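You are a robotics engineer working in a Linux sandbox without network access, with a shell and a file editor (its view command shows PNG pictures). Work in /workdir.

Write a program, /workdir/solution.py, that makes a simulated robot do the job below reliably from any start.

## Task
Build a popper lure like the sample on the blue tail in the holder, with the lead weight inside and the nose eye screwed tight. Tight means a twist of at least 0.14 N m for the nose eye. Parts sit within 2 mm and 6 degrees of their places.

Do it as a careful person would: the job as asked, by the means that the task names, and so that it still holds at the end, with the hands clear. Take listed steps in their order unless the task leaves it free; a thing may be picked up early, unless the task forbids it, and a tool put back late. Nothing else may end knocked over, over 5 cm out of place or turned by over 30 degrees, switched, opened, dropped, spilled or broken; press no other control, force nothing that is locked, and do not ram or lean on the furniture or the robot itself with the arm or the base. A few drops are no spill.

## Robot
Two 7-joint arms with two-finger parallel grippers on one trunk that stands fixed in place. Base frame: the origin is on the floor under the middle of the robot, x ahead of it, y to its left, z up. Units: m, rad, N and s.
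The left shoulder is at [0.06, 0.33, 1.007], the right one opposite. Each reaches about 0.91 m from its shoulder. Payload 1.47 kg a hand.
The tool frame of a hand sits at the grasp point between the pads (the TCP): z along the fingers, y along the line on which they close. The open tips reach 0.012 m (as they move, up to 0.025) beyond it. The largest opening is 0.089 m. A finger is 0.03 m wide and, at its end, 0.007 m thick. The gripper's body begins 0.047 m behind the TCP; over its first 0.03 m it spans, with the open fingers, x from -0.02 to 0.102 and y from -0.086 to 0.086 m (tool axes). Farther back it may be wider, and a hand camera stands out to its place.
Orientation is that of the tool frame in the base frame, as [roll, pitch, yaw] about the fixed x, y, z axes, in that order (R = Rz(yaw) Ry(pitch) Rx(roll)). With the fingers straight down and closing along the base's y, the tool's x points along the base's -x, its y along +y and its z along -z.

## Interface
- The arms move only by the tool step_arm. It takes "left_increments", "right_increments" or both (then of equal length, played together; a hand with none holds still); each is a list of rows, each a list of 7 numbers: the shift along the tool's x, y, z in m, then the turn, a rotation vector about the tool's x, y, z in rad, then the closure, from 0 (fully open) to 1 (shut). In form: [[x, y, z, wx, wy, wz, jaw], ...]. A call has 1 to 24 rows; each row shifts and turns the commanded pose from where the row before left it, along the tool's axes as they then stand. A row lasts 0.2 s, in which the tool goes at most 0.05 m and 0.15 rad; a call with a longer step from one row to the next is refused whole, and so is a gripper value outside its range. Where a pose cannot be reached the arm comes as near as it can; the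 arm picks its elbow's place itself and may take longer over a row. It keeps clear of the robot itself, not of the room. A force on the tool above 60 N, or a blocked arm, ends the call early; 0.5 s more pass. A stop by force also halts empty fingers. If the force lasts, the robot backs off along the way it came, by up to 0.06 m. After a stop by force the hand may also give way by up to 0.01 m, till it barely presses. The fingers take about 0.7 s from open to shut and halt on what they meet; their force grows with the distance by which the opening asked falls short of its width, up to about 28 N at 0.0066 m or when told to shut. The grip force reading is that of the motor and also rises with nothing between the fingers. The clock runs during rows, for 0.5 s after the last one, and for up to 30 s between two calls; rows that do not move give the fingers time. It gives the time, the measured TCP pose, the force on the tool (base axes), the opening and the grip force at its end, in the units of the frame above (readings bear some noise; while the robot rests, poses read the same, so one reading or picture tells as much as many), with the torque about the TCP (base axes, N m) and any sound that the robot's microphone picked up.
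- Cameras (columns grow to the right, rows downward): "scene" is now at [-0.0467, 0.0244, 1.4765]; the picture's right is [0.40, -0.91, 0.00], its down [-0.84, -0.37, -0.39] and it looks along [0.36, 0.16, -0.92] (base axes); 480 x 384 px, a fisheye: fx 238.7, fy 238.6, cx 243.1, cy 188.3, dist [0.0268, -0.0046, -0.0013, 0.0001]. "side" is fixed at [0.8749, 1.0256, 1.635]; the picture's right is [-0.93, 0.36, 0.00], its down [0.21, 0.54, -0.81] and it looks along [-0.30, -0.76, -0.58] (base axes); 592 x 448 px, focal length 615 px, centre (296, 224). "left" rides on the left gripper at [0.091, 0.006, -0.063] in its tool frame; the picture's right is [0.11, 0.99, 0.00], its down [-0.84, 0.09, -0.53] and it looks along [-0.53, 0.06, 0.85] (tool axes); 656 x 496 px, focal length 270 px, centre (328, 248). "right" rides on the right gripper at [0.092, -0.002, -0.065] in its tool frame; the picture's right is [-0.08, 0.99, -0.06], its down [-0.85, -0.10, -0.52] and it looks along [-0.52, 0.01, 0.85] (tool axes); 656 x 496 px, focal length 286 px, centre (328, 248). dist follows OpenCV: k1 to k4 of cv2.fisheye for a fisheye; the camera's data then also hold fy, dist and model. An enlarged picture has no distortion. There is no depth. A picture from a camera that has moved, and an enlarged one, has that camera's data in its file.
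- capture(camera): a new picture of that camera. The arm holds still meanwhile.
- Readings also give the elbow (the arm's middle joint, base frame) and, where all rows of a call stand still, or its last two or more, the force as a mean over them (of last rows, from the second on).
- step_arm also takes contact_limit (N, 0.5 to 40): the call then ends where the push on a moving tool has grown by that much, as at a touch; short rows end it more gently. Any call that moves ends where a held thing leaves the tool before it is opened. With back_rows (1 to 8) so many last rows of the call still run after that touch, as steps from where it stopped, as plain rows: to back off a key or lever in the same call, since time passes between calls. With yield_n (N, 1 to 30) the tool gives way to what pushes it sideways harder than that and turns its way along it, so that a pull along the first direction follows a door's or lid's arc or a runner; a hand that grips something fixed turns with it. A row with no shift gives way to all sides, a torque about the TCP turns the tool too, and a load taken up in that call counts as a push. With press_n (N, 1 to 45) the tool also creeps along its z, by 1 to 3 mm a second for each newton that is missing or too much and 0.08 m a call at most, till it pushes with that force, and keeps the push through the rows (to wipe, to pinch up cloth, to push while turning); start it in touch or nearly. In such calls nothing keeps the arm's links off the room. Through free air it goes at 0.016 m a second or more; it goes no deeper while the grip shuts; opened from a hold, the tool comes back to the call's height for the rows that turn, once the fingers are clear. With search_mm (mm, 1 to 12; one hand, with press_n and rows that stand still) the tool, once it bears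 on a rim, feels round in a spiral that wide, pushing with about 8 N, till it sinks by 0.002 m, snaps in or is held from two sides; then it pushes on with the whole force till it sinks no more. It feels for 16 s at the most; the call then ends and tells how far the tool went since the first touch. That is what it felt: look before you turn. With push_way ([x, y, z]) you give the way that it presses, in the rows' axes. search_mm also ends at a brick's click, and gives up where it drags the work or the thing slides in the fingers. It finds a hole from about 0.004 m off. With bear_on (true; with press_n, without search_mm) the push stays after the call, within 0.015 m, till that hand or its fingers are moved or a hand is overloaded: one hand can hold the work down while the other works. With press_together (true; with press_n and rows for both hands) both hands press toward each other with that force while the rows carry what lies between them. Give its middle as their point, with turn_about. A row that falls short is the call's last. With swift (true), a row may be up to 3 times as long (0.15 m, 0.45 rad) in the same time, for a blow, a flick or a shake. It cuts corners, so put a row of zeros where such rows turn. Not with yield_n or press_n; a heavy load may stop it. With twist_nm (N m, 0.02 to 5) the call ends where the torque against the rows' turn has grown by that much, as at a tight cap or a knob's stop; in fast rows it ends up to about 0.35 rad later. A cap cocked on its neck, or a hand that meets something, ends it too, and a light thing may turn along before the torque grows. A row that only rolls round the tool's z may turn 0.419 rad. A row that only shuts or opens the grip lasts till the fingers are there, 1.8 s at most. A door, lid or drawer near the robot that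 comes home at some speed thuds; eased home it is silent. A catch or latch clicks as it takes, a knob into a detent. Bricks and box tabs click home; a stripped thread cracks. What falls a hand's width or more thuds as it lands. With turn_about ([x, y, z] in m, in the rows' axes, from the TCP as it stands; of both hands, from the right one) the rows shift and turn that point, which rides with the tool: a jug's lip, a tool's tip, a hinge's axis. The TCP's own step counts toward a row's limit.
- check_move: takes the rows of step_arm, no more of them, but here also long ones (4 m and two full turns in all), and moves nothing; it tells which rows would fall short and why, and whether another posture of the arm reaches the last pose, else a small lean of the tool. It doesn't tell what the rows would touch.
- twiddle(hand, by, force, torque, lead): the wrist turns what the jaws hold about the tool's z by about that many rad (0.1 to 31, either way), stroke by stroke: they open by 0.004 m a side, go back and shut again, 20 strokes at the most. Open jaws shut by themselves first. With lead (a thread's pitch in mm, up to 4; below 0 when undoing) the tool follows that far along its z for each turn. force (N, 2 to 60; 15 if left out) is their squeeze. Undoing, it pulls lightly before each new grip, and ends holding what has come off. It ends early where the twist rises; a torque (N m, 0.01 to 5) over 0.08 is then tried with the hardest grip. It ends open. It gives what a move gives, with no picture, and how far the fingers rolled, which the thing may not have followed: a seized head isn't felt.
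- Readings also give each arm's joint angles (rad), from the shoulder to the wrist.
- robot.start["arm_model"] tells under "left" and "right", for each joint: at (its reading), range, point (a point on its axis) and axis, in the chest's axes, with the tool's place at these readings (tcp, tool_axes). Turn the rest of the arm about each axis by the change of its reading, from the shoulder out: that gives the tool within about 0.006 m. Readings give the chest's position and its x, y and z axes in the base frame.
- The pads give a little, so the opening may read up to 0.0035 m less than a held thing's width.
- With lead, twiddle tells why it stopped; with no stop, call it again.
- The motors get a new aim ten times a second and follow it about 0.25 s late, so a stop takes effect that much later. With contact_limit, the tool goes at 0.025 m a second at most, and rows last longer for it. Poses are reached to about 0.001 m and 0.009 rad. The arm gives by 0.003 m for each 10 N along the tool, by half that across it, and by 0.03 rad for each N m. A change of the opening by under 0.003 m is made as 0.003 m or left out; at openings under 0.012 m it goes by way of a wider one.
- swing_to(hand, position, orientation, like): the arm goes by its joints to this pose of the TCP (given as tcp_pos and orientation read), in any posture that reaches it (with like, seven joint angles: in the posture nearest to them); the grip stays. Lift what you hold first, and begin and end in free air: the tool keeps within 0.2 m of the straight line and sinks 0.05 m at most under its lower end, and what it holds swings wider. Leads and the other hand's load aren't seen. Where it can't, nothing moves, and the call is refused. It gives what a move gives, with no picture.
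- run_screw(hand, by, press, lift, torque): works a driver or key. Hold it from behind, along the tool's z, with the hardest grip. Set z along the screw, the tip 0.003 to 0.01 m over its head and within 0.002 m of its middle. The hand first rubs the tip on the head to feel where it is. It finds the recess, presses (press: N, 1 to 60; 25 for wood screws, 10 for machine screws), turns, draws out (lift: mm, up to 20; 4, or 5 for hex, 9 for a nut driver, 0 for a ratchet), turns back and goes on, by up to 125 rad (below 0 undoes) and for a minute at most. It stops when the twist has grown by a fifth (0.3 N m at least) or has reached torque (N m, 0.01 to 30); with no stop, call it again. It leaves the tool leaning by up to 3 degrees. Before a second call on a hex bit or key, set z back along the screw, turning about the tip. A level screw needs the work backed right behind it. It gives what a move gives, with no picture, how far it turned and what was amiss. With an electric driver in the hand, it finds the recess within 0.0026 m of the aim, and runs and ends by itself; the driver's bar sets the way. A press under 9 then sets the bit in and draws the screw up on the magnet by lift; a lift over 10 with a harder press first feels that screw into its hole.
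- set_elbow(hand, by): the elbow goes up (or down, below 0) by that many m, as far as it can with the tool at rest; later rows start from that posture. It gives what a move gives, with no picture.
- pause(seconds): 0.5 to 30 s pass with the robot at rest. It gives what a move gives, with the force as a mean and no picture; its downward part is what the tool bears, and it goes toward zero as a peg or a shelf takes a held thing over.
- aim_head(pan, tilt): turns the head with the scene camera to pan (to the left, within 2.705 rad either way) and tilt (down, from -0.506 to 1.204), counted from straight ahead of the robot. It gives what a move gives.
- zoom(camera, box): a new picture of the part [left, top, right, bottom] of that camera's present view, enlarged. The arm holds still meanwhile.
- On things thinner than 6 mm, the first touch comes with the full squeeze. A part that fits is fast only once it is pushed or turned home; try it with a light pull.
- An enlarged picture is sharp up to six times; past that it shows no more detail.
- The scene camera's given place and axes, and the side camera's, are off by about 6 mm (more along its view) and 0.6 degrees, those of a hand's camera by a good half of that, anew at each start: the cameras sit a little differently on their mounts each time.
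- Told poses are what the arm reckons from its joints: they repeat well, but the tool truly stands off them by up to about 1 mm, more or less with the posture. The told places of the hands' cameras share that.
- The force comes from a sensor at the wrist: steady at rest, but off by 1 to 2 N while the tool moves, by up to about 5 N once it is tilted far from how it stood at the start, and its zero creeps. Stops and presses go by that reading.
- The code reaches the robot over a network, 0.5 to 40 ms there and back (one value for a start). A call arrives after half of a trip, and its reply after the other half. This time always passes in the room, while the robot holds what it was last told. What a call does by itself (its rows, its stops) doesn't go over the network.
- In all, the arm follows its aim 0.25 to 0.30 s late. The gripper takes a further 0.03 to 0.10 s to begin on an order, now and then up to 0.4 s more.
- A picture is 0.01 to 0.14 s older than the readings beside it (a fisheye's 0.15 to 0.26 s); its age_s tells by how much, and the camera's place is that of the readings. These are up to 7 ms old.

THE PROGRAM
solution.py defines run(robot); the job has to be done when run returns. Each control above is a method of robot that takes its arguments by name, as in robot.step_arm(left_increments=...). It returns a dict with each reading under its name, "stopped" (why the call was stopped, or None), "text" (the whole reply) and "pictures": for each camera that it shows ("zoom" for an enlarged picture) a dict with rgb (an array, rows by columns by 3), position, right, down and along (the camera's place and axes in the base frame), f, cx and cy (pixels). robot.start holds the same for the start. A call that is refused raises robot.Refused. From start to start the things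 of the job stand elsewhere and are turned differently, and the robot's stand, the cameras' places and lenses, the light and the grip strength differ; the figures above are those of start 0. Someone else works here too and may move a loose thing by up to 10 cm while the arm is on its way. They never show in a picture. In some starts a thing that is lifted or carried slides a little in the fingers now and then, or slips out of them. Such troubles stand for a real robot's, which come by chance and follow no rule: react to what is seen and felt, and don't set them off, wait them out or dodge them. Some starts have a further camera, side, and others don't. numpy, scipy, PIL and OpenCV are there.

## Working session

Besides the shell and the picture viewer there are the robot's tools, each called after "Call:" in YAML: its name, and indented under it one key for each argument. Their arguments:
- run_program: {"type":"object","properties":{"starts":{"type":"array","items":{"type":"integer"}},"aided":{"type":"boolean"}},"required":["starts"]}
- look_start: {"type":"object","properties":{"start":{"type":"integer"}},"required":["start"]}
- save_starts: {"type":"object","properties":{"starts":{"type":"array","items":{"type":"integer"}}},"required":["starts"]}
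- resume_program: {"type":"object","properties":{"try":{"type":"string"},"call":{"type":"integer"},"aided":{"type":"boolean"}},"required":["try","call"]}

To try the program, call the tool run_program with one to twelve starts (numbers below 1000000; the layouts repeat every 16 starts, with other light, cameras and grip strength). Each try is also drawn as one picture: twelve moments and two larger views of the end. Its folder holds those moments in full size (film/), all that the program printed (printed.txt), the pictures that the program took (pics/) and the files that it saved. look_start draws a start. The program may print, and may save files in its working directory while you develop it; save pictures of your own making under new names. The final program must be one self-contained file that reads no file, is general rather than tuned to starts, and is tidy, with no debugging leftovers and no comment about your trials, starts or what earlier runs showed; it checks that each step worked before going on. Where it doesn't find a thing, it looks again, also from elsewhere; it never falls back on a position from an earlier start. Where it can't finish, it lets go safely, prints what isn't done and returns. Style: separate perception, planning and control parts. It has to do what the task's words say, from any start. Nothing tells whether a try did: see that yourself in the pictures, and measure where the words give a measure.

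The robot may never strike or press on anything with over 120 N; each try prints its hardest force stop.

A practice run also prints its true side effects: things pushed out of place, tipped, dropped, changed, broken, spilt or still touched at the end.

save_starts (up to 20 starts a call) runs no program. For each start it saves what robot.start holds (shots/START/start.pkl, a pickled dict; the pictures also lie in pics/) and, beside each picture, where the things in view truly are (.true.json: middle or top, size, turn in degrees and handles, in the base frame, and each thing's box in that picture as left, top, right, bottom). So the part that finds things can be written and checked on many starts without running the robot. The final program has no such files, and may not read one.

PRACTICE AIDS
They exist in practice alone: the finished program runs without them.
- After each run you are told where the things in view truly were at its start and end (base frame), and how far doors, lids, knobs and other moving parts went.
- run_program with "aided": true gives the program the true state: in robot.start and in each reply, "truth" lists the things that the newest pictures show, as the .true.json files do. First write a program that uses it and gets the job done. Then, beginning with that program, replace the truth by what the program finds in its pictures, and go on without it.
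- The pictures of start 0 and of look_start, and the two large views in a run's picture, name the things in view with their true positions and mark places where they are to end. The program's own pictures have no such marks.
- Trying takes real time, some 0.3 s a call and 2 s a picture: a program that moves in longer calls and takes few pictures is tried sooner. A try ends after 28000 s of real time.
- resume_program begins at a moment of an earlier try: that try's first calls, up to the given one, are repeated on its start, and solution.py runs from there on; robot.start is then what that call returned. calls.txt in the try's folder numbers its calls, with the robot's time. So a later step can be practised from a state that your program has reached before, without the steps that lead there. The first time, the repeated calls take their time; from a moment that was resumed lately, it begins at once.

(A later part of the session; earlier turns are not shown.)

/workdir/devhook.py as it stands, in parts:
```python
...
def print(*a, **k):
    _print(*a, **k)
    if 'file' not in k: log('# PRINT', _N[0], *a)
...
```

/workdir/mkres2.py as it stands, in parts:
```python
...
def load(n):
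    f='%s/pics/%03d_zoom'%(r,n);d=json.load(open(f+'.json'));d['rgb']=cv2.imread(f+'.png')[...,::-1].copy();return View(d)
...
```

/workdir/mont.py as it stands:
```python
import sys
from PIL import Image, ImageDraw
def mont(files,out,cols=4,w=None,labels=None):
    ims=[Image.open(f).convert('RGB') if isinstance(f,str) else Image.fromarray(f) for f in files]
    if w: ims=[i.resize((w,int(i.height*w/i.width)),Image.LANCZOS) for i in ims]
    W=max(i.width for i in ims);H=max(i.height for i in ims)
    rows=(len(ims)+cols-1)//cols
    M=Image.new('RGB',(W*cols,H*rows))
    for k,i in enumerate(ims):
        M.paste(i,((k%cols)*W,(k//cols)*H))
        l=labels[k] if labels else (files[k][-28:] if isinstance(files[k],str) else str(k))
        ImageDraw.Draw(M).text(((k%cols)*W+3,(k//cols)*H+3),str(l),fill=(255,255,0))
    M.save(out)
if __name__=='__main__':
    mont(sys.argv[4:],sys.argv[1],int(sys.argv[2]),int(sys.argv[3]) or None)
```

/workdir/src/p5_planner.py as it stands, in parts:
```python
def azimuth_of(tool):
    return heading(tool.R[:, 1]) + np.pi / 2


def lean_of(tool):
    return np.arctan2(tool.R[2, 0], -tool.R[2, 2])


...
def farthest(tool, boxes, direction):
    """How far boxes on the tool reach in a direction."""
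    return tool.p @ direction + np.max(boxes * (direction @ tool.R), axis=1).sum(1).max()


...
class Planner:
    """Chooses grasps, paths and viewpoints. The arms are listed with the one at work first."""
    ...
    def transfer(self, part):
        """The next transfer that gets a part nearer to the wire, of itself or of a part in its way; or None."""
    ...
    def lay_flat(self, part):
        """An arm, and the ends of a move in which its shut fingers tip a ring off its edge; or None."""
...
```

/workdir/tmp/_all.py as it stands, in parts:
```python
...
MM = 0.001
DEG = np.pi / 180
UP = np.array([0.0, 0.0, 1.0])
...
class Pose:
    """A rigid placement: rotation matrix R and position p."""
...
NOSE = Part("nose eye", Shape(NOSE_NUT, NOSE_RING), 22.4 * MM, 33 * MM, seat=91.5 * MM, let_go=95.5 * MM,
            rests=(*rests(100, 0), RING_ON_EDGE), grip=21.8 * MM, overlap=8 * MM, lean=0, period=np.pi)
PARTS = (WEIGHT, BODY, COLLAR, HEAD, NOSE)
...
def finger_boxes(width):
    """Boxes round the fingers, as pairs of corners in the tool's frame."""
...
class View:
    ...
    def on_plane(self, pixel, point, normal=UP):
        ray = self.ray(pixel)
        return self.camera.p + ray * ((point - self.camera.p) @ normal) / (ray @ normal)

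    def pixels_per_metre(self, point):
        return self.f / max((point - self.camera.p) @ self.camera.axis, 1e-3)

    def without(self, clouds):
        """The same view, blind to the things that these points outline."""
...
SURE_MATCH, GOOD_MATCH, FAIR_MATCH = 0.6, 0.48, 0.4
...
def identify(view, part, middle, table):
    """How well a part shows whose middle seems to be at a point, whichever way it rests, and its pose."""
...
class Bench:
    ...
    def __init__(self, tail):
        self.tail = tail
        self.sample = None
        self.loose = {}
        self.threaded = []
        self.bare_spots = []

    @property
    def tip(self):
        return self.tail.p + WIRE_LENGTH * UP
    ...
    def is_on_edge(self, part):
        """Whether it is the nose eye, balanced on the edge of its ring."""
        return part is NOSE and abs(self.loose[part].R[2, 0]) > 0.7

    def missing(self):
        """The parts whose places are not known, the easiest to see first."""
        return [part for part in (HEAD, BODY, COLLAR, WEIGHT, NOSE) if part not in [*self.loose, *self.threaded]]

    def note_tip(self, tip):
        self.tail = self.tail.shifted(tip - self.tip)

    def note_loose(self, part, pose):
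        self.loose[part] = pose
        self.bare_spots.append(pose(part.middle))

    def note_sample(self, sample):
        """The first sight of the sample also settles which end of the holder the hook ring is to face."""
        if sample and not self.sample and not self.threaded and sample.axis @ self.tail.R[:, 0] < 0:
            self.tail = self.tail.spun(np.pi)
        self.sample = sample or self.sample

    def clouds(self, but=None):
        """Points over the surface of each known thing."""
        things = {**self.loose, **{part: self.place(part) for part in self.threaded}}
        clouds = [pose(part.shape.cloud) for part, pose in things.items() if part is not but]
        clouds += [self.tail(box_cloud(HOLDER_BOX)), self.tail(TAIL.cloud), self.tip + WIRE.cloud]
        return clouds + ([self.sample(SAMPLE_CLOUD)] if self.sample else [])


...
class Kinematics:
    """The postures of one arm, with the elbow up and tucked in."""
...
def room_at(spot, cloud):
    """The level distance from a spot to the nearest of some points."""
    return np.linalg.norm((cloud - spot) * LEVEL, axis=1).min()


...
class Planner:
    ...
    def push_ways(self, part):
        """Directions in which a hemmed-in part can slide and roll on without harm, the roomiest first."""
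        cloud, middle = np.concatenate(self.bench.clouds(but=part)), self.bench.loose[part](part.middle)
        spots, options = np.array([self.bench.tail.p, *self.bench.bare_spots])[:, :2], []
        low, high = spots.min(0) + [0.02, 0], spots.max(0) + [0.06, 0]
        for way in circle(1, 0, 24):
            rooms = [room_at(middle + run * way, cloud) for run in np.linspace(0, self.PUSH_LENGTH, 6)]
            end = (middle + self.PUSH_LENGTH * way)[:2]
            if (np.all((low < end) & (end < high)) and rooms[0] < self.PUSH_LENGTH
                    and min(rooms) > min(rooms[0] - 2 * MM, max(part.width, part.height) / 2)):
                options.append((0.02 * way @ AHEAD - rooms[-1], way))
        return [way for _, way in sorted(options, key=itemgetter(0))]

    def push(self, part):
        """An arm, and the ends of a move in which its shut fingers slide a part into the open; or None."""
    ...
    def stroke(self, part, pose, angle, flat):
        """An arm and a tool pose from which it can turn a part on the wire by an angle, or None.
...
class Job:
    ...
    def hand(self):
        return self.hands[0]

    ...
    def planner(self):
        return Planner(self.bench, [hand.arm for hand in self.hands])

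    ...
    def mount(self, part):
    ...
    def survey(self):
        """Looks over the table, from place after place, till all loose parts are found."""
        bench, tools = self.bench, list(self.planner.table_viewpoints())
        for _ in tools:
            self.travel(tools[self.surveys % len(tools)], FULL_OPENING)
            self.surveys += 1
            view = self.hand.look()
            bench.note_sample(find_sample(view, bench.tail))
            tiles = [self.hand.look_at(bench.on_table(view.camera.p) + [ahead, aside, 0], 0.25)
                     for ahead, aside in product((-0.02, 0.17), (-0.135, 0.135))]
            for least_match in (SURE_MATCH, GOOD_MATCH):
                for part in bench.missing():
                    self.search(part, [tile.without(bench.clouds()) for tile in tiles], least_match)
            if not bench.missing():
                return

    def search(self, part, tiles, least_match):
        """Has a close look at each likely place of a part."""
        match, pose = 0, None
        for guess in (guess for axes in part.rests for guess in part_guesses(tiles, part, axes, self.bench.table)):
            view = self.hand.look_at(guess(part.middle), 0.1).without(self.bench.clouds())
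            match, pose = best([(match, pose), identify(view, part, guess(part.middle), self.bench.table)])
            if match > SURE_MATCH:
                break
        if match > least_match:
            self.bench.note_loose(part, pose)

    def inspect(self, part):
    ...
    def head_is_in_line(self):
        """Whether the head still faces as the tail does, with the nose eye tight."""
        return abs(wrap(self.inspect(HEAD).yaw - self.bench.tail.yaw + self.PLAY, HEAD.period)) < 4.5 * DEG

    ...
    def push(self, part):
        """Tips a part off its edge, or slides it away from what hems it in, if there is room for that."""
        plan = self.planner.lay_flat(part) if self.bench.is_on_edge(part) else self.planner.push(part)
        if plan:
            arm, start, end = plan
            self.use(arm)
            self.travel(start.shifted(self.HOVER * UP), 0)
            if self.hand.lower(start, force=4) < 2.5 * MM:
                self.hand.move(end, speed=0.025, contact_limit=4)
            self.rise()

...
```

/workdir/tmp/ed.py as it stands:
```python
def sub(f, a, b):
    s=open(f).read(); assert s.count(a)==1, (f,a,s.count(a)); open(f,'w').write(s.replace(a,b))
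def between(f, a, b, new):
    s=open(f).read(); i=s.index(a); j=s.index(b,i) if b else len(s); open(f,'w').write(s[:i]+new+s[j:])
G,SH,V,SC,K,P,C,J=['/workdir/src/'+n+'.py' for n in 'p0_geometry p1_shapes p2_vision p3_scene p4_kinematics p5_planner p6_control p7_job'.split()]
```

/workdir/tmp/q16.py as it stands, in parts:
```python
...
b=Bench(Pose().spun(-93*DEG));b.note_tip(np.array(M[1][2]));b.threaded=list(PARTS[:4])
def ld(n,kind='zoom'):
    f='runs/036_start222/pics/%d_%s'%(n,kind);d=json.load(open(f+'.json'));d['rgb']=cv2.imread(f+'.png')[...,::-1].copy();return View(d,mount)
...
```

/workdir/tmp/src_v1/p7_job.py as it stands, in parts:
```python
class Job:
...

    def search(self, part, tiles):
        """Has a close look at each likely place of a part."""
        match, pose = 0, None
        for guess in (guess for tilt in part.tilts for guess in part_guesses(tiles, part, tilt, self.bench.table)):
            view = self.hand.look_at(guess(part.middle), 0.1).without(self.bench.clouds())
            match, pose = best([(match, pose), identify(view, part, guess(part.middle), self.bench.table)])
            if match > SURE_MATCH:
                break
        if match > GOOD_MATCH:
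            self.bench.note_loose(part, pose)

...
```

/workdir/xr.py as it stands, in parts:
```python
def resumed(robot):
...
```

```bash
cd /workdir && cat tmp/q16.py && cat xr.py | head -40 && cat x7.py && cat mkres2.py && cat build.sh && cat devhook.py && ls runs/036_start222 && ls runs/036_start222/pics | tail -80 | tr '\n' ' '
```

```text
from q14 import *
import re,json
M=eval(re.search(r'zip\(job.hands, (.*)\):',open('xr.py').read())[1]);mount=Pose(*M[1][:2])
b=Bench(Pose().spun(-93*DEG));b.note_tip(np.array(M[1][2]));b.threaded=list(PARTS[:4])
def ld(n,kind='zoom'):
    f='runs/036_start222/pics/%d_%s'%(n,kind);d=json.load(open(f+'.json'));d['rgb']=cv2.imread(f+'.png')[...,::-1].copy();return View(d,mount)
b.sample=find_sample(ld(372,'left'),b.tail)
P=np.array([.601,.107,.809])
if __name__=='__main__':
  for s in (372,393,415,437):
    T=[ld(n).without(b.clouds()) for n in range(s+1,s+5)];print(s,[[int(np.linalg.norm(g(NOSE.middle)-P)*1e3) for g in part_guesses(T,NOSE,a,b.table)] for a in NOSE.rests])
  ims=[]
  for n in (379,420,448):
    v=ld(n).without(b.clouds());m,p=find_resting(v,NOSE,NOSE.resting(RING_ON_EDGE,b.on_table(P)),.014);print(n,'%.2f'%m,'dir %.2f'%slide_outline(v,NOSE.shape,p,0,.4*MM)[0],p(NOSE.middle)*1e3,heading(p.axis)/DEG,'px/mm %.1f'%(v.pixels_per_metre(P)/1e3),len(v.outline(NOSE.shape,p)[0]))
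    ims.append(cv2.resize(cv2.getRectSubPix(draw(v,[(NOSE.shape,p)]),(220,220),tuple(v.project(P))),(400,400)))
  mont(ims,'tmp/m.png',3)

def resumed(robot):
    robot.start['pictures'] = {s: robot.capture(camera=s)['pictures'][s] for s in ('left', 'right')}
    job = Job(robot)
    for h, (p, R, t) in zip(job.hands, [([-0.0018821301415837448, -0.001960721488033003, -0.004586303742054449], [[0.9999765273569943, -0.0064707723247984595, -0.0022525187162714313], [0.006483955476148349, 0.9999616007365136, 0.005895368847895063], [0.002214284631626341, -0.005909835699072188, 0.9999800851944903]], [0.6302103865964319, 0.05700599668236131, 0.9716251873467662]), ([0.007455253437503684, 0.0023840754510118284, 0.004704893193815732], [[0.9999792389130152, -0.006391786505589207, -0.0008165832559370227], [0.006393316980351467, 0.999977784786106, 0.0018855853894936933], [0.0008045128561176556, -0.001890766918287446, 0.9999978888775342]], [0.630343838472972, 0.05624850863857166, 0.9714218936252231])]):
        h.mount = Pose(p, R); h.wire_tip = np.array(t); h.opening = h.width
    job.bench = Bench(Pose().spun(-1.5993216330921294)); job.bench.note_tip(job.hand.wire_tip)
    job.bench.threaded = list(PARTS)
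    return job
def _run(robot):
    job = resumed(robot)
    job.mount(PARTS[len(job.bench.threaded)])
"""mkres2.py RUNFOLDER x y z(tail middle) -> xr.py from the pictures of an unlogged try"""
from dv import *
import json
r=sys.argv[1];tail=Pose(np.array(sys.argv[2:5],float)-[0,0,.0145]).spun(-np.pi/2)
def load(n):
    f='%s/pics/%03d_zoom'%(r,n);d=json.load(open(f+'.json'));d['rgb']=cv2.imread(f+'.png')[...,::-1].copy();return View(d)
N=sorted(int(f.split('/')[-1][:3]) for f in glob.glob(r+'/pics/*_zoom.png'))
pairs=[n for n in N if n+1 in N and n-1 not in N and n+2 not in N and 11<n<int(sys.argv[5])];out=[]
for ns in (pairs[:5],pairs[-5:]):
    S=[s for s in (sight_wire(load(n),load(n+1),tail) for n in ns) if s]
    m,tip=solve_mount(S,tail);yaw=tail.yaw+wrap(holder_yaw(S)-tail.yaw,np.pi);out.append((m.p.tolist(),m.R.tolist(),tip.tolist()));print(ns,len(S),m.p*1e3,tip*1e3,yaw/DEG)
open('xr.py','w').write(f'''
def resumed(robot):
    robot.start['pictures'] = {{s: robot.capture(camera=s)['pictures'][s] for s in ('left', 'right')}}
    job = Job(robot)
    for h, (p, R, t) in zip(job.hands, {out}):
        h.mount = Pose(p, R); h.wire_tip = np.array(t); h.opening = h.width
    job.bench = Bench(Pose().spun({yaw})); job.bench.note_tip(job.hand.wire_tip)
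    job.bench.threaded = list(PARTS)
    return job
''')
#!/bin/bash
# build.sh            -> final program;  build.sh dev [extra.py] -> with logging hook
cat src/p*.py > solution.py
if [ "$1" = dev ]; then cat devhook.py >> solution.py; shift; for f in "$@"; do cat $f >> solution.py; done; fi
python3 -m py_compile solution.py && wc -l solution.py


# ---- dev ----
import pickle, time, traceback
def angle_between(a, b): return np.arctan2(np.linalg.norm(np.cross(a, b)), a @ b)
np.set_printoptions(precision=2, suppress=True, linewidth=220)
_LOG = open('log.txt', 'a')
_N = [0]
def log(*a):
    print(*a, file=_LOG, flush=True)
_call = Link.call
def _logged(self, control, **kw):
    _N[0] += 1
    try:
        r = _call(self, control, **kw)
    except Setback as e:
        log(_N[0], 'REFUSED', e); raise
    if control in ('zoom', 'capture'):
        log(_N[0], control, kw); return r
    side = kw.get('hand') or ('left' if 'left_increments' in kw else 'right' if 'right_increments' in kw else None)
    if side is None:
        log(_N[0], control, 'F', r['left_contact_force'], r['right_contact_force']); return r
    rows = kw.get(side + '_increments')
    d = '' if rows is None else '%d rows %s' % (len(rows), np.round(np.sum(rows, 0)[:6] * 1e3, 1))
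    log(_N[0], 't%.1f' % r['time'], control[:5], side[0], d, {k: v for k, v in kw.items() if not isinstance(v, (list, str))} or '',
        '-> p', np.round(np.array(r[side + '_tcp_pos']) * 1e3, 1), 'F', r[side + '_contact_force'], 'T', r[side + '_ft_torque'],
        'w%.1f' % (r[side + '_gripper_width'] * 1e3), 'g', r[side + '_grasp_force'], (r['stopped'] or '')[:90],
        {k: v for k, v in r.items() if k not in _KEYS and 'joints allow' not in k and 'stopped in' not in k} or '')
    j = np.array(r[side + '_joint angles'])
    log('   J', j, 'E', np.round(np.array(r[side + '_elbow']) * 1e3), ('like %s off %.2f' % (np.array(kw['like']), np.abs(j - kw['like']).max())) if 'like' in kw else '')
    return r
_KEYS = set(['stopped', 'text', 'time', 'chest position', 'chest axes', 'head pan, tilt', 'pictures', 'truth'] + [s + '_' + k for s in ('left', 'right') for k in ('tcp_pos', 'orientation', 'contact_force', 'ft_torque', 'gripper_width', 'grasp_force', 'joint angles', 'elbow', 'mean force')])
Link.call = _logged
_as_view = Hand.as_view
def _kept(self, picture):
    v = _as_view(self, picture); v.n = _N[0]
    pic = dict(picture); pic['rgb'] = cv2.imencode('.png', pic['rgb'])[1]
    with open('views.pkl', 'ab') as f:
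        pickle.dump((_N[0], self.side, pic, self.mount.__dict__, self.pose.__dict__, self.width), f)
    return v
Hand.as_view = _kept

def _fmt(x):
    if isinstance(x, Pose): return 'P(%s yaw%.1f tilt%.1f)' % (np.round(x.p * 1e3, 1), x.yaw / DEG, angle_between(x.axis, UP) / DEG)
    if isinstance(x, Part): return x.name
    if isinstance(x, View): return 'v%s' % getattr(x, 'n', '')
    if isinstance(x, Kinematics): return 'LR'[int(x.outward < 0)]
    if isinstance(x, Transfer): return 'T(%s %s -> %s wire=%s)' % (_fmt(x.arm), _fmt(x.source * x.grip), _fmt(x.goal * x.grip), x.to_wire)
    if isinstance(x, (list, tuple)): return '[' + ', '.join(map(_fmt, x[:4])) + ']'
    if isinstance(x, np.ndarray): return str(np.round(x * 1e3, 1))
    if isinstance(x, (float, np.floating)): return '%.3f' % x
    return '' if isinstance(x, (Job, Planner, Hand)) else str(x)
def _traced(f, name, args=True):
    def g(*a, **k):
        t = time.process_time(); r = f(*a, **k)
        log('#', _N[0], name, *(map(_fmt, a) if args else ()), '=>', _fmt(r), '%.1fs' % (time.process_time() - t))
        if a and isinstance(a[0], View):
            with open('fits.pkl', 'ab') as h: pickle.dump((name, [_plain(x) for x in a]), h)
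        return r
    return g
def _plain(x):
    return ('view', x.n) if isinstance(x, View) else ('pose', x.__dict__) if isinstance(x, Pose) else ('part', PARTS.index(x)) if isinstance(x, Part) else ('', x)
for _n in 'confirm_tail sight_wire find_sample identify find_resting find_held find_tip find_threaded'.split():
    globals()[_n] = _traced(globals()[_n], _n)
for _n in 'solve_mount holder_yaw'.split():
    globals()[_n] = _traced(globals()[_n], _n, False)
Planner.transfer = _traced(Planner.transfer, 'transfer'); Job.release_ring = _traced(Job.release_ring, 'STROKE', False); Hand.lower = _traced(Hand.lower, 'lower', False)
_print = print
def print(*a, **k):
    _print(*a, **k)
    if 'file' not in k: log('# PRINT', _N[0], *a)
_JOBS, _init = [], Job.__init__
def _noted(self, robot):
    _init(self, robot); _JOBS.append(self)
Job.__init__ = _noted
_run = run
def run(robot):
    t = time.time()
    try: _run(robot)
    except Exception:
        log(traceback.format_exc()); print('EXCEPTION', traceback.format_exc()[-600:])
    try:
        job = _JOBS[-1]
        if job.bench: job.travel(next(job.planner.side_viewpoints()), FULL_OPENING); job.hand.look()
    except Exception: log(traceback.format_exc())
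    robot.aim_head(pan=0.0, tilt=0.75)
    log('# real time %.0f s' % (time.time() - t))
calls.txt
film
film.png
pics
printed.txt
solution.py
933_zoom.json 933_zoom.png 934_zoom.json 934_zoom.png 938_left.json 938_left.png 939_zoom.json 939_zoom.png 940_zoom.json 940_zoom.png 941_zoom.json 941_zoom.png 942_zoom.json 942_zoom.png 943_zoom.json 943_zoom.png 944_zoom.json 944_zoom.png 945_zoom.json 945_zoom.png 946_zoom.json 946_zoom.png 947_zoom.json 947_zoom.png 948_zoom.json 948_zoom.png 949_zoom.json 949_zoom.png 950_zoom.json 950_zoom.png 951_zoom.json 951_zoom.png 952_zoom.json 952_zoom.png 953_zoom.json 953_zoom.png 954_zoom.json 954_zoom.png 958_left.json 958_left.png 959_zoom.json 959_zoom.png 960_zoom.json 960_zoom.png 961_zoom.json 961_zoom.png 963_zoom.json 963_zoom.png 964_zoom.json 964_zoom.png 965_zoom.json 965_zoom.png 966_zoom.json 966_zoom.png 967_zoom.json 967_zoom.png 968_zoom.json 968_zoom.png 969_zoom.json 969_zoom.png 970_zoom.json 970_zoom.png 971_zoom.json 971_zoom.png 972_zoom.json 972_zoom.png 973_zoom.json 973_zoom.png 974_zoom.json 974_zoom.png 975_zoom.json 975_zoom.png 979_zoom.json 979_zoom.png 986_zoom.json 986_zoom.png 993_zoom.json 993_zoom.png 999_left.json 999_left.png 
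```

```bash
cd /workdir && export PYTHONPATH=$PYTHONPATH:.:tmp OMP_NUM_THREADS=1 && cat tmp/q14.py | head -30 && sed -i 's/for n in range(s+1,s+5)\]/for n in range(s+1,s+5) if os.path.exists("runs\/036_start222\/pics\/%d_zoom.png"%n)]/; s/^import re,json/import re,json,os/' tmp/q16.py && time python3 tmp/q16.py; cat runs/036_start222/printed.txt | head -40; sed -n 325,400p runs/036_start222/calls.txt | cut -c1-130
```

```text
from dv import *
import json
def load(f):
    d=json.load(open(f[:-4]+'.json'));d['rgb']=cv2.imread(f)[...,::-1].copy();return View(d)
if __name__=='__main__':
  P=np.array([.601,.107,.809]);ims=[];lab=[];cams=[]
  for f in sorted(glob.glob('runs/036_start222/pics/*_zoom.png'),key=lambda f:int(f.split('/')[-1].split('_')[0])):
    n=int(f.split('/')[-1].split('_')[0])
    if n<330: continue
    v=load(f);c=v.project(P);s=v.pixels_per_metre(P)
    if np.all((c>30)&(c<v.size-30)) and not any(np.linalg.norm(v.camera.p-a)<.02 and b>.8*s for a,b in cams):
        cams.append((v.camera.p,s));h=int(.03*s);ims.append(cv2.resize(cv2.getRectSubPix(v.rgb,(2*h,2*h),tuple(c)),(240,240)));lab.append(n)
  mont(ims[:10],'tmp/m.png',5,None,lab)
372 [[255, 151, 18], [207, 276, 241], [295, 281, 217]]
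393 [[233, 447, 129], [137, 346, 418], [451, 141, 343]]
415 [[8, 450, 442], [443, 155, 301], [456, 185, 0]]
437 [[101, 227, 263], [258, 270, 7], [0, 324, 351]]
379 0.49 dir 0.33 [600.8  106.48 808.53] -134.7400553784246 px/mm 4.4 241
420 0.51 dir 0.41 [600.82 106.71 808.53] -134.19801918336282 px/mm 4.3 274
448 0.47 dir 0.35 [600.61 106.52 808.53] -134.08487991573278 px/mm 4.5 235
Setback with the hook collar: the fingers did not get hold of it.
Setback with the hook collar: it slipped out of the fingers.
Setback with the nose eye: it slipped out of the fingers.
Setback with the nose eye: it is not to be seen.
Setback with the nose eye: it is not to be seen.
Setback with the nose eye: it is not to be seen.
Setback with the nose eye: it is not to be seen.
Setback with the nose eye: it is not to be seen.
Setback with the nose eye: it is not to be seen.
Setback with the nose eye: the fingers missed its ring.
Setback with the nose eye: it is not to be seen.
Stopped: the nose eye could not be mounted.
Not mounted: nose eye
325 449.3 s swing_to
326 450.2 s step_arm
327 451.2 s pause
328 451.3 s capture
329 451.8 s zoom
330 451.9 s zoom
331 451.9 s zoom
332 451.9 s zoom
333 454.5 s zoom
334 455.1 s zoom
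335 455.8 s zoom
336 459.0 s zoom
337 459.6 s zoom
338 460.3 s zoom
339 463.4 s zoom
340 464.0 s zoom
341 464.6 s zoom
342 467.4 s zoom
343 468.0 s zoom
344 468.6 s zoom
345 471.0 s step_arm
346 472.5 s step_arm
347 473.4 s swing_to
348 474.4 s pause
349 474.4 s capture
350 475.0 s zoom
351 475.1 s zoom
352 475.1 s zoom
353 475.1 s zoom
354 477.8 s zoom
355 478.4 s zoom
356 479.0 s zoom
357 482.0 s zoom
358 482.6 s zoom
359 483.2 s zoom
360 486.3 s zoom
361 486.9 s zoom
362 487.6 s zoom
363 490.6 s zoom
364 491.3 s zoom
365 491.9 s zoom
366 494.9 s step_arm
367 495.9 s swing_to
368 497.4 s step_arm
369 498.4 s pause
370 498.4 s capture
371 499.0 s zoom
372 499.0 s zoom
373 499.1 s zoom
374 499.1 s zoom
375 501.8 s zoom
376 502.4 s zoom
377 503.0 s zoom
378 505.9 s zoom
379 506.6 s zoom
380 507.2 s zoom
381 510.2 s zoom
382 510.8 s zoom
383 511.5 s zoom
384 514.5 s zoom
385 515.1 s zoom
386 515.8 s zoom
387 518.0 s step_arm
388 519.5 s step_arm
389 520.5 s swing_to
390 521.5 s pause
391 521.5 s capture
392 522.1 s zoom
393 522.2 s zoom
394 522.2 s zoom
395 522.3 s zoom
396 525.0 s zoom
397 525.6 s zoom
398 526.3 s zoom
399 529.1 s zoom
400 529.7 s zoom
real	0m31.218s
user	0m30.777s
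sys	0m0.145s
```

View /workdir/tmp/m.png

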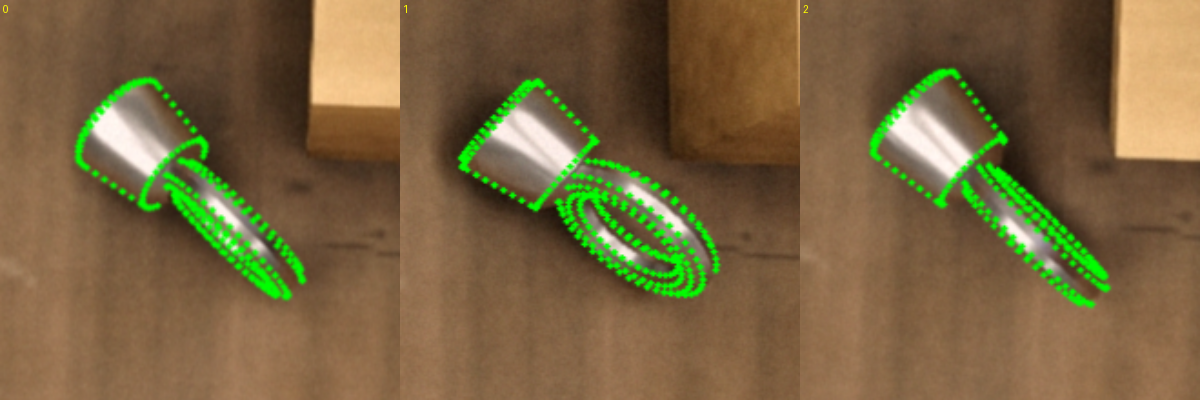

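```bash
cd /workdir && export PYTHONPATH=$PYTHONPATH:.:tmp OMP_NUM_THREADS=1 && cat tmp/ed.py && cat dv.py | head -30 && python3 - <<'E'
from ed import *
sub(SC,"""        self.bare_spots = []

""","""        self.bare_spots = []
        self.glimpses = []

""")
sub(SC,'''    def note_sample(self, sample):''','''    def note_glimpse(self, part, pose, eye):
        """A doubtful sight of a part counts once another, from elsewhere, agrees with it."""
        ends = pose([0 * UP, part.height * UP])
        if any(other is part and np.linalg.norm(eye - other_eye) > 0.05 and np.abs(ends - other_ends).max() < 1.5 * MM
               for other, other_eye, other_ends in self.glimpses):
            self.note_loose(part, pose)
        self.glimpses.append((part, eye, ends))

    def note_sample(self, sample):''')
sub(J,'''            for least_match in (SURE_MATCH, GOOD_MATCH):
                for part in bench.missing():
                    self.search(part, [tile.without(bench.clouds()) for tile in tiles], least_match)
''','''            for strict in (True, False):
                for part in bench.missing():
                    match, pose = self.search(part, [tile.without(bench.clouds()) for tile in tiles])
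                    if match > (SURE_MATCH if strict else GOOD_MATCH):
                        bench.note_loose(part, pose)
                    elif match > FAIR_MATCH and not strict:
                        bench.note_glimpse(part, pose, view.camera.p)
''')
sub(J,'''    def search(self, part, tiles, least_match):
        """Has a close look at each likely place of a part."""''','''    def search(self, part, tiles):
        """Has a close look at each likely place of a part. Returns the best match and its pose."""''')
sub(J,'''        if match > least_match:
            self.bench.note_loose(part, pose)
''','''        return match, pose
''')
E
cat > tmp/q17.py <<'E'
from q16 import *
import pickle
# all close looks of the failed search: what identify gives for the nose eye
N=sorted(int(f.split('/')[-1].split('_')[0]) for f in glob.glob('runs/036_start222/pics/*_zoom.png'))
for n in N:
    if not 372<n<456: continue
    v=ld(n)
    c=v.on_plane(v.size/2,b.table*UP+5*MM*UP)
    if v.pixels_per_metre(c)<3500: continue
    m,p=identify(v.without(b.clouds()),NOSE,c,b.table)
    print(n,'%.2f'%m,np.round(p(NOSE.middle)*1e3,1),'edge' if abs(p.R[2,0])>.7 else '')
E
time python3 tmp/q17.py; grep -n "pause\|capture" runs/036_start222/calls.txt | sed -n '1,200p' | awk -F: '$1>270 && $1<330' | tr '\n' ';'; sed -n 285,308p runs/036_start222/calls.txt | tr '\n' ';'
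```

```text
def sub(f, a, b):
    s=open(f).read(); assert s.count(a)==1, (f,a,s.count(a)); open(f,'w').write(s.replace(a,b))
def between(f, a, b, new):
    s=open(f).read(); i=s.index(a); j=s.index(b,i) if b else len(s); open(f,'w').write(s[:i]+new+s[j:])
G,SH,V,SC,K,P,C,J=['/workdir/src/'+n+'.py' for n in 'p0_geometry p1_shapes p2_vision p3_scene p4_kinematics p5_planner p6_control p7_job'.split()]
import glob,pickle,sys,time
_src=''.join(open(f).read() for f in sorted(glob.glob('/workdir/src/p*.py')))
open('/workdir/tmp/_all.py','w').write(_src)
exec(compile(_src,'/workdir/tmp/_all.py','exec'))
from mont import mont
def angle_between(a, b): return np.arctan2(np.linalg.norm(np.cross(a, b)), a @ b)
np.set_printoptions(precision=2,suppress=True,linewidth=200)
def draw(view,items,gamma=1):
    im=(255*(view.rgb/255.)**gamma).astype(np.uint8).copy()
    for sh,po in items:
        _,px,_=view.outline(sh,po)
        for q,s in zip(px,view.shows(px)): cv2.circle(im,(int(q[0]*16),int(q[1]*16)),20,(0,255,0) if s else (255,0,255),-1,cv2.LINE_AA,4)
    return im

def views(folder):
    out={}
    with open(folder+'/views.pkl','rb') as f:
        while True:
            try:n,side,pic,m,po,w=pickle.load(f)
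            except EOFError: break
            pic['rgb']=cv2.imdecode(pic['rgb'],1);po=Pose(**po)
            v=View(pic,Pose(**m)).without([po(box_corners(b)) for b in finger_boxes(w)]);v.n=n;v.side=side;v.tool=po;v.width=w;v.pic=pic;out[n]=v
    return out


def fits(folder,V=None):
    V=V or views(folder);out=[]
    with open(folder+'/fits.pkl','rb') as f:
        while True:
            try:name,a=pickle.load(f)
377 0.33 [ 600.3 -132.9  814.9] 
378 0.31 [467.  191.8 814.9] 
379 0.44 [600.8 106.5 808.5] edge
380 0.32 [398.3   6.4 808.5] edge
381 0.38 [492.6 361.8 808.5] edge
382 0.23 [ 596.1 -148.   808.5] edge
383 0.33 [ 600.2 -132.6  814.9] 
384 0.31 [467.  192.3 814.9] 
385 0.44 [600.8 106.5 808.5] edge
386 0.32 [420.7  25.8 814.9] 
387 0.37 [492.6 361.7 808.5] edge
388 0.25 [ 593.5 -137.7  814.9] 
399 0.35 [484.2 -94.5 803.1] 
400 0.23 [ 438.2 -310.1  803.1] 
401 0.34 [464.4  99.3 814.9] 
402 0.36 [464.8  97.2 814.9] 
403 0.33 [ 599.8 -231.2  814.9] 
404 0.30 [ 423.9 -277.5  808.5] edge
405 0.36 [484.5 -94.5 803.1] 
406 0.26 [ 438.1 -310.6  803.1] 
407 0.34 [464.4  98.9 814.9] 
408 0.32 [464.2  96.  814.9] 
409 0.34 [ 599.8 -231.2  814.9] 
410 0.28 [ 429.6 -265.8  814.9] 
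420 0.47 [600.8 106.7 808.5] edge
422 0.38 [473.7 532.2 814.9] 
423 0.28 [475.1 532.9 814.9] 
424 0.37 [473.7 532.1 814.9] 
425 0.30 [461.5 169.  808.5] edge
426 0.38 [495.  389.7 814.9] 
427 0.48 [600.8 106.7 808.5] edge
428 0.38 [473.8 532.  814.9] 
429 0.30 [475.1 533.2 814.9] 
430 0.37 [473.6 532.5 814.9] 
431 0.35 [465.  178.1 814.9] 
432 0.38 [495.1 389.5 814.9] 
442 0.17 [704.6 151.3 814.9] 
443 0.35 [826.7  94.9 814.9] 
444 0.33 [ 654.  -149.1  814.9] 
445 0.35 [851.3  93.7 814.9] 
447 0.35 [ 609.2 -172.8  808.5] edge
448 0.42 [600.6 106.5 808.5] edge
449 0.18 [704.7 151.9 814.9] 
450 0.35 [826.3  95.  814.9] 
451 0.33 [ 654.  -150.1  814.9] 
452 0.34 [866.4  93.  814.9] 
453 0.37 [ 610.1 -164.3  814.9] 
454 0.42 [600.7 106.6 808.5] edge
274:274 369.0 s pause;279:279 379.6 s pause;291:291 395.4 s pause;308:308 418.5 s pause;315:315 429.1 s pause;327:327 451.2 s pause;328:328 451.3 s capture;285 387.6 s step_arm;286 388.5 s step_arm;287 389.4 s step_arm;288 391.1 s step_arm;289 392.2 s swing_to;290 394.4 s step_arm;291 395.4 s pause;292 395.4 s zoom;293 396.8 s step_arm;294 398.4 s step_arm;295 400.6 s step_arm;296 401.5 s step_arm;297 404.3 s step_arm;298 405.6 s step_arm;299 406.4 s step_arm;300 408.5 s step_arm;301 409.2 s step_arm;302 410.4 s step_arm;303 411.3 s step_arm;304 412.2 s step_arm;305 413.4 s step_arm;306 414.5 s swing_to;307 417.4 s step_arm;308 418.5 s pause;
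real	0m44.919s
user	0m44.034s
sys	0m0.245s
```

Call:
save_starts:
  starts: [222]

```text
shots/222: start.pkl, pics/000_scene.true.json, pics/000_right.true.json, pics/000_left.true.json, pics/000_side.true.json
```

```bash
cd /workdir && python3 - <<'E'
import json,glob
T={}
for f in glob.glob('shots/222/**/*.true.json',recursive=True):
    d=json.load(open(f))
    for t in (d if isinstance(d,list) else d.get('things',d)):
        T[t['name']]=t.get('middle') or t.get('top')
print(T)
E
```

```text
{'lead weight': None, 'white lure body': None, 'silver hook collar': None, 'red lure head': None, 'nose eye': None, 'blue lure tail': None}
```

```bash
cd /workdir && cmp solution.py tmp/final_v3.py && echo "solution = v3"; head -c 1200 shots/222/pics/000_side.true.json; echo; grep -n "note_glimpse" src/*.py
```

```text
solution = v3
{"time_s": 0.0, "things": [{"name": "lead weight", "centre": [0.577, 0.06, 0.809], "size": [0.014, 0.014, 0.02], "yaw": -135.0, "tilt": 0, "foot_top_z": [0.799, 0.819], "box": [318, 311, 328, 327]}, {"name": "white lure body", "centre": [0.508, 0.065, 0.821], "size": [0.042, 0.042, 0.045], "yaw": 50.0, "tilt": 0, "foot_top_z": [0.799, 0.844], "box": [275, 269, 303, 309]}, {"name": "silver hook collar", "centre": [0.601, -0.043, 0.803], "size": [0.052, 0.042, 0.008], "yaw": 126.0, "tilt": 0, "foot_top_z": [0.799, 0.807], "box": [270, 358, 302, 391]}, {"name": "red lure head", "centre": [0.603, 0.159, 0.823], "size": [0.045, 0.045, 0.048], "yaw": 43.0, "tilt": 0, "foot_top_z": [0.799, 0.847], "box": [363, 263, 395, 307]}, {"name": "nose eye", "centre": [0.543, 0.243, 0.804], "size": [0.022, 0.014, 0.033], "yaw": 51.0, "tilt": 100, "foot_top_z": [0.794, 0.813], "box": [370, 244, 384, 261]}, {"name": "blue lure tail", "centre": [0.631, 0.057, 0.887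], "size": [0.035, 0.035, 0.17], "yaw": -93.0, "tilt": 0, "foot_top_z": [0.802, 0.972], "box": [341, 242, 367, 331]}]}
src/p3_scene.py:238:    def note_glimpse(self, part, pose, eye):
src/p7_job.py:151:                        bench.note_glimpse(part, pose, view.camera.p)
```

```bash
cd /workdir && export PYTHONPATH=$PYTHONPATH:.:tmp OMP_NUM_THREADS=1 && cat > x10.py <<'E'
def _run(robot):
    job = resumed(robot)
    job.hands.reverse(); job.bench.note_tip(job.hand.wire_tip)
    job.bench.threaded = list(PARTS[:4]); job.to_do = [NOSE]
    job.bench.bare_spots = [np.array(p) for p in ([.577,.06,.809],[.508,.065,.821],[.601,-.043,.803],[.603,.159,.823],[.543,.243,.804])]
    job.mount(NOSE)
    print('mounted; head in line', job.head_is_in_line())
E
cat > tmp/q18.py <<'E'
from q16 import *
st=pickle.load(open('shots/222/start.pkl','rb'))
chest=Pose(st['chest position'],np.array(st['chest axes']).T)
arms=[Kinematics(st['arm_model'][s],chest) for s in ('left','right')]
b.bare_spots=[np.array(p) for p in ([.577,.06,.809],[.508,.065,.821],[.601,-.043,.803],[.603,.159,.823],[.543,.243,.804])]
m,p=identify(ld(420).without(b.clouds()),NOSE,P,b.table);b.note_loose(NOSE,p)
pl=Planner(b,arms);t=time.time();print(m,b.is_on_edge(NOSE),pl.transfer(NOSE),time.time()-t)
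r=pl.lay_flat(NOSE);print(time.time()-t)
if r:
    print(r[0].outward);
    for x in r[1:]: print(x.p*1e3,azimuth_of(x)/DEG,lean_of(x)/DEG,'lowest',(-farthest(x,finger_boxes(0),-UP)-b.table)*1e3)
print('ring',p(NOSE.grip*UP)*1e3,'table',b.table)
E
python3 tmp/q18.py; grep -n "def lay_flat" -A12 src/p5_planner.py; grep -n "def transfer" -A9 src/p5_planner.py
```

```text
0.4606399731044352 True None 1.5497207641601562e-05
0.8422350883483887
-1.0
[630.7  135.6  823.75] 0.0 59.99999999999999 lowest -0.4641016151377686
[558.82  94.1  823.75] 0.0 59.99999999999999 lowest -0.4641016151377686
ring [597.23 103.01 809.64] table 0.7984218936252232
247:    def lay_flat(self, part):
248-        """An arm, and the ends of a move in which its shut fingers tip a ring off its edge; or None."""
249-        others = np.concatenate(self.bench.clouds(but=part))
250-        for arm, tool in self.grasps(part, self.bench.loose[part]):
251-            end = tool.shifted((part.overlap + 5 * MM) * UP)
252-            for side in (0.5, -0.5):
253-                start = end.shifted(side * part.opening * tool.R[:, 1])
254-                if self.crowding(start, 0, others) < np.inf and self.can_follow(arm, start, end):
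255-                    return arm, start, end
256-        return self.push(part)
257-
258-    def stroke(self, part, pose, angle, flat):
259-        """An arm and a tool pose from which it can turn a part on the wire by an angle, or None.
207:    def transfer(self, part):
208-        """The next transfer that gets a part nearer to the wire, of itself or of a part in its way; or None."""
209-        if self.bench.is_on_edge(part):
210-            return None
211-        pose = self.bench.loose[part]
212-        asides = (self.to_better_spot(other, place) for other, place in self.bench.loose.items()
213-                  if other is not part and room_at(pose(part.middle), place(other.shape.cloud)) < part.width + 15 * MM)
214-        return self.to_wire(part, pose) or self.to_better_spot(part, pose) or next(filter(None, asides), None)
215-
216-    def push_ways(self, part):
```

```bash
cd /workdir && export PYTHONPATH=$PYTHONPATH:.:tmp OMP_NUM_THREADS=1 && python3 - <<'E'
from ed import *
between(P,"    def lay_flat(self, part):","    def stroke(self","")
sub(P,'''        """Directions in which a hemmed-in part can slide and roll on without harm, the roomiest first."""
        cloud, middle = np.concatenate(self.bench.clouds(but=part)), self.bench.loose[part](part.middle)
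''','''        """Directions in which a part that needs a push can slide and roll on without harm, the roomiest first."""
        cloud, middle = np.concatenate(self.bench.clouds(but=part)), self.bench.loose[part](part.middle)
        if room_at(middle, cloud) > self.PUSH_LENGTH and not self.bench.is_on_edge(part):
            return []
''')
sub(P,'''            if (np.all((low < end) & (end < high)) and rooms[0] < self.PUSH_LENGTH
''','''            if (np.all((low < end) & (end < high))
''')
sub(J,'''        """Tips a part off its edge, or slides it away from what hems it in, if there is room for that."""
        plan = self.planner.lay_flat(part) if self.bench.is_on_edge(part) else self.planner.push(part)
''','''        """Pushes a part off its edge, or away from what hems it in, if there is room for that."""
        plan = self.planner.push(part)
''')
E
./build.sh dev xr.py x10.py
```

```text
1794 solution.py
```

Call:
resume_program:
  try: "036_start222"
  call: 327

```text
start 222: the program ran to its end; ended at 1233 s after 472 calls; force stops 0; side effects: none; picture: runs/038_start222/film.png
truly, at the start (base frame, m): lead weight middle [0.577, 0.06, 0.809], turned -135.0 degrees; white lure body middle [0.508, 0.065, 0.821], turned 50.0 degrees; silver hook collar middle [0.601, -0.043, 0.803], turned 126.0 degrees; red lure head middle [0.603, 0.159, 0.823], turned 43.0 degrees; nose eye middle [0.543, 0.243, 0.804], turned 51.0 degrees; blue lure tail middle [0.631, 0.057, 0.887], turned -93.0 degrees
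truly, at the end (base frame, m): lead weight middle [0.631, 0.056, 0.871], turned -110.0 degrees; white lure body middle [0.631, 0.056, 0.894], turned 75.0 degrees; silver hook collar middle [0.63, 0.051, 0.921], turned -93.0 degrees; red lure head middle [0.631, 0.056, 0.949], turned 87.0 degrees; nose eye middle [0.631, 0.056, 0.98], turned 156.0 degrees; blue lure tail middle [0.631, 0.056, 0.887], turned -95.0 degrees; lure sample middle [0.738, 0.073, 0.824], turned -92.0 degrees; tackle drawer middle [0.652, 0.177, 0.68], slid to 0.0253 (shut 0.0, open 0.32); measuring jug middle [0.864, -0.047, 0.871], turned 112.0 degrees; blue tub lid middle [0.867, 0.181, 0.856], turned -93.0 degrees; white rinse tub middle [0.867, 0.181, 0.829], turned -93.0 degrees
truly, parts that move: tackle drawer slides from 0 (shut) to 320 (open) mm: 25.3 at the start, 25.3 to 25.3 on the way, 25.3 at the end; tool drawer slides from 0 (shut) to 320 (open) mm: 35.6 at the start, 35.6 to 35.6 on the way, 35.6 at the end
Setback with the nose eye: no grip on it leads to the wire.
Setback with the nose eye: no grip on it leads to the wire.
Setback with the nose eye: it slipped out of the fingers.
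Setback with the nose eye: no grip on it leads to the wire.
Setback with the nose eye: it slipped out of the fingers.
mounted; head in line True
```

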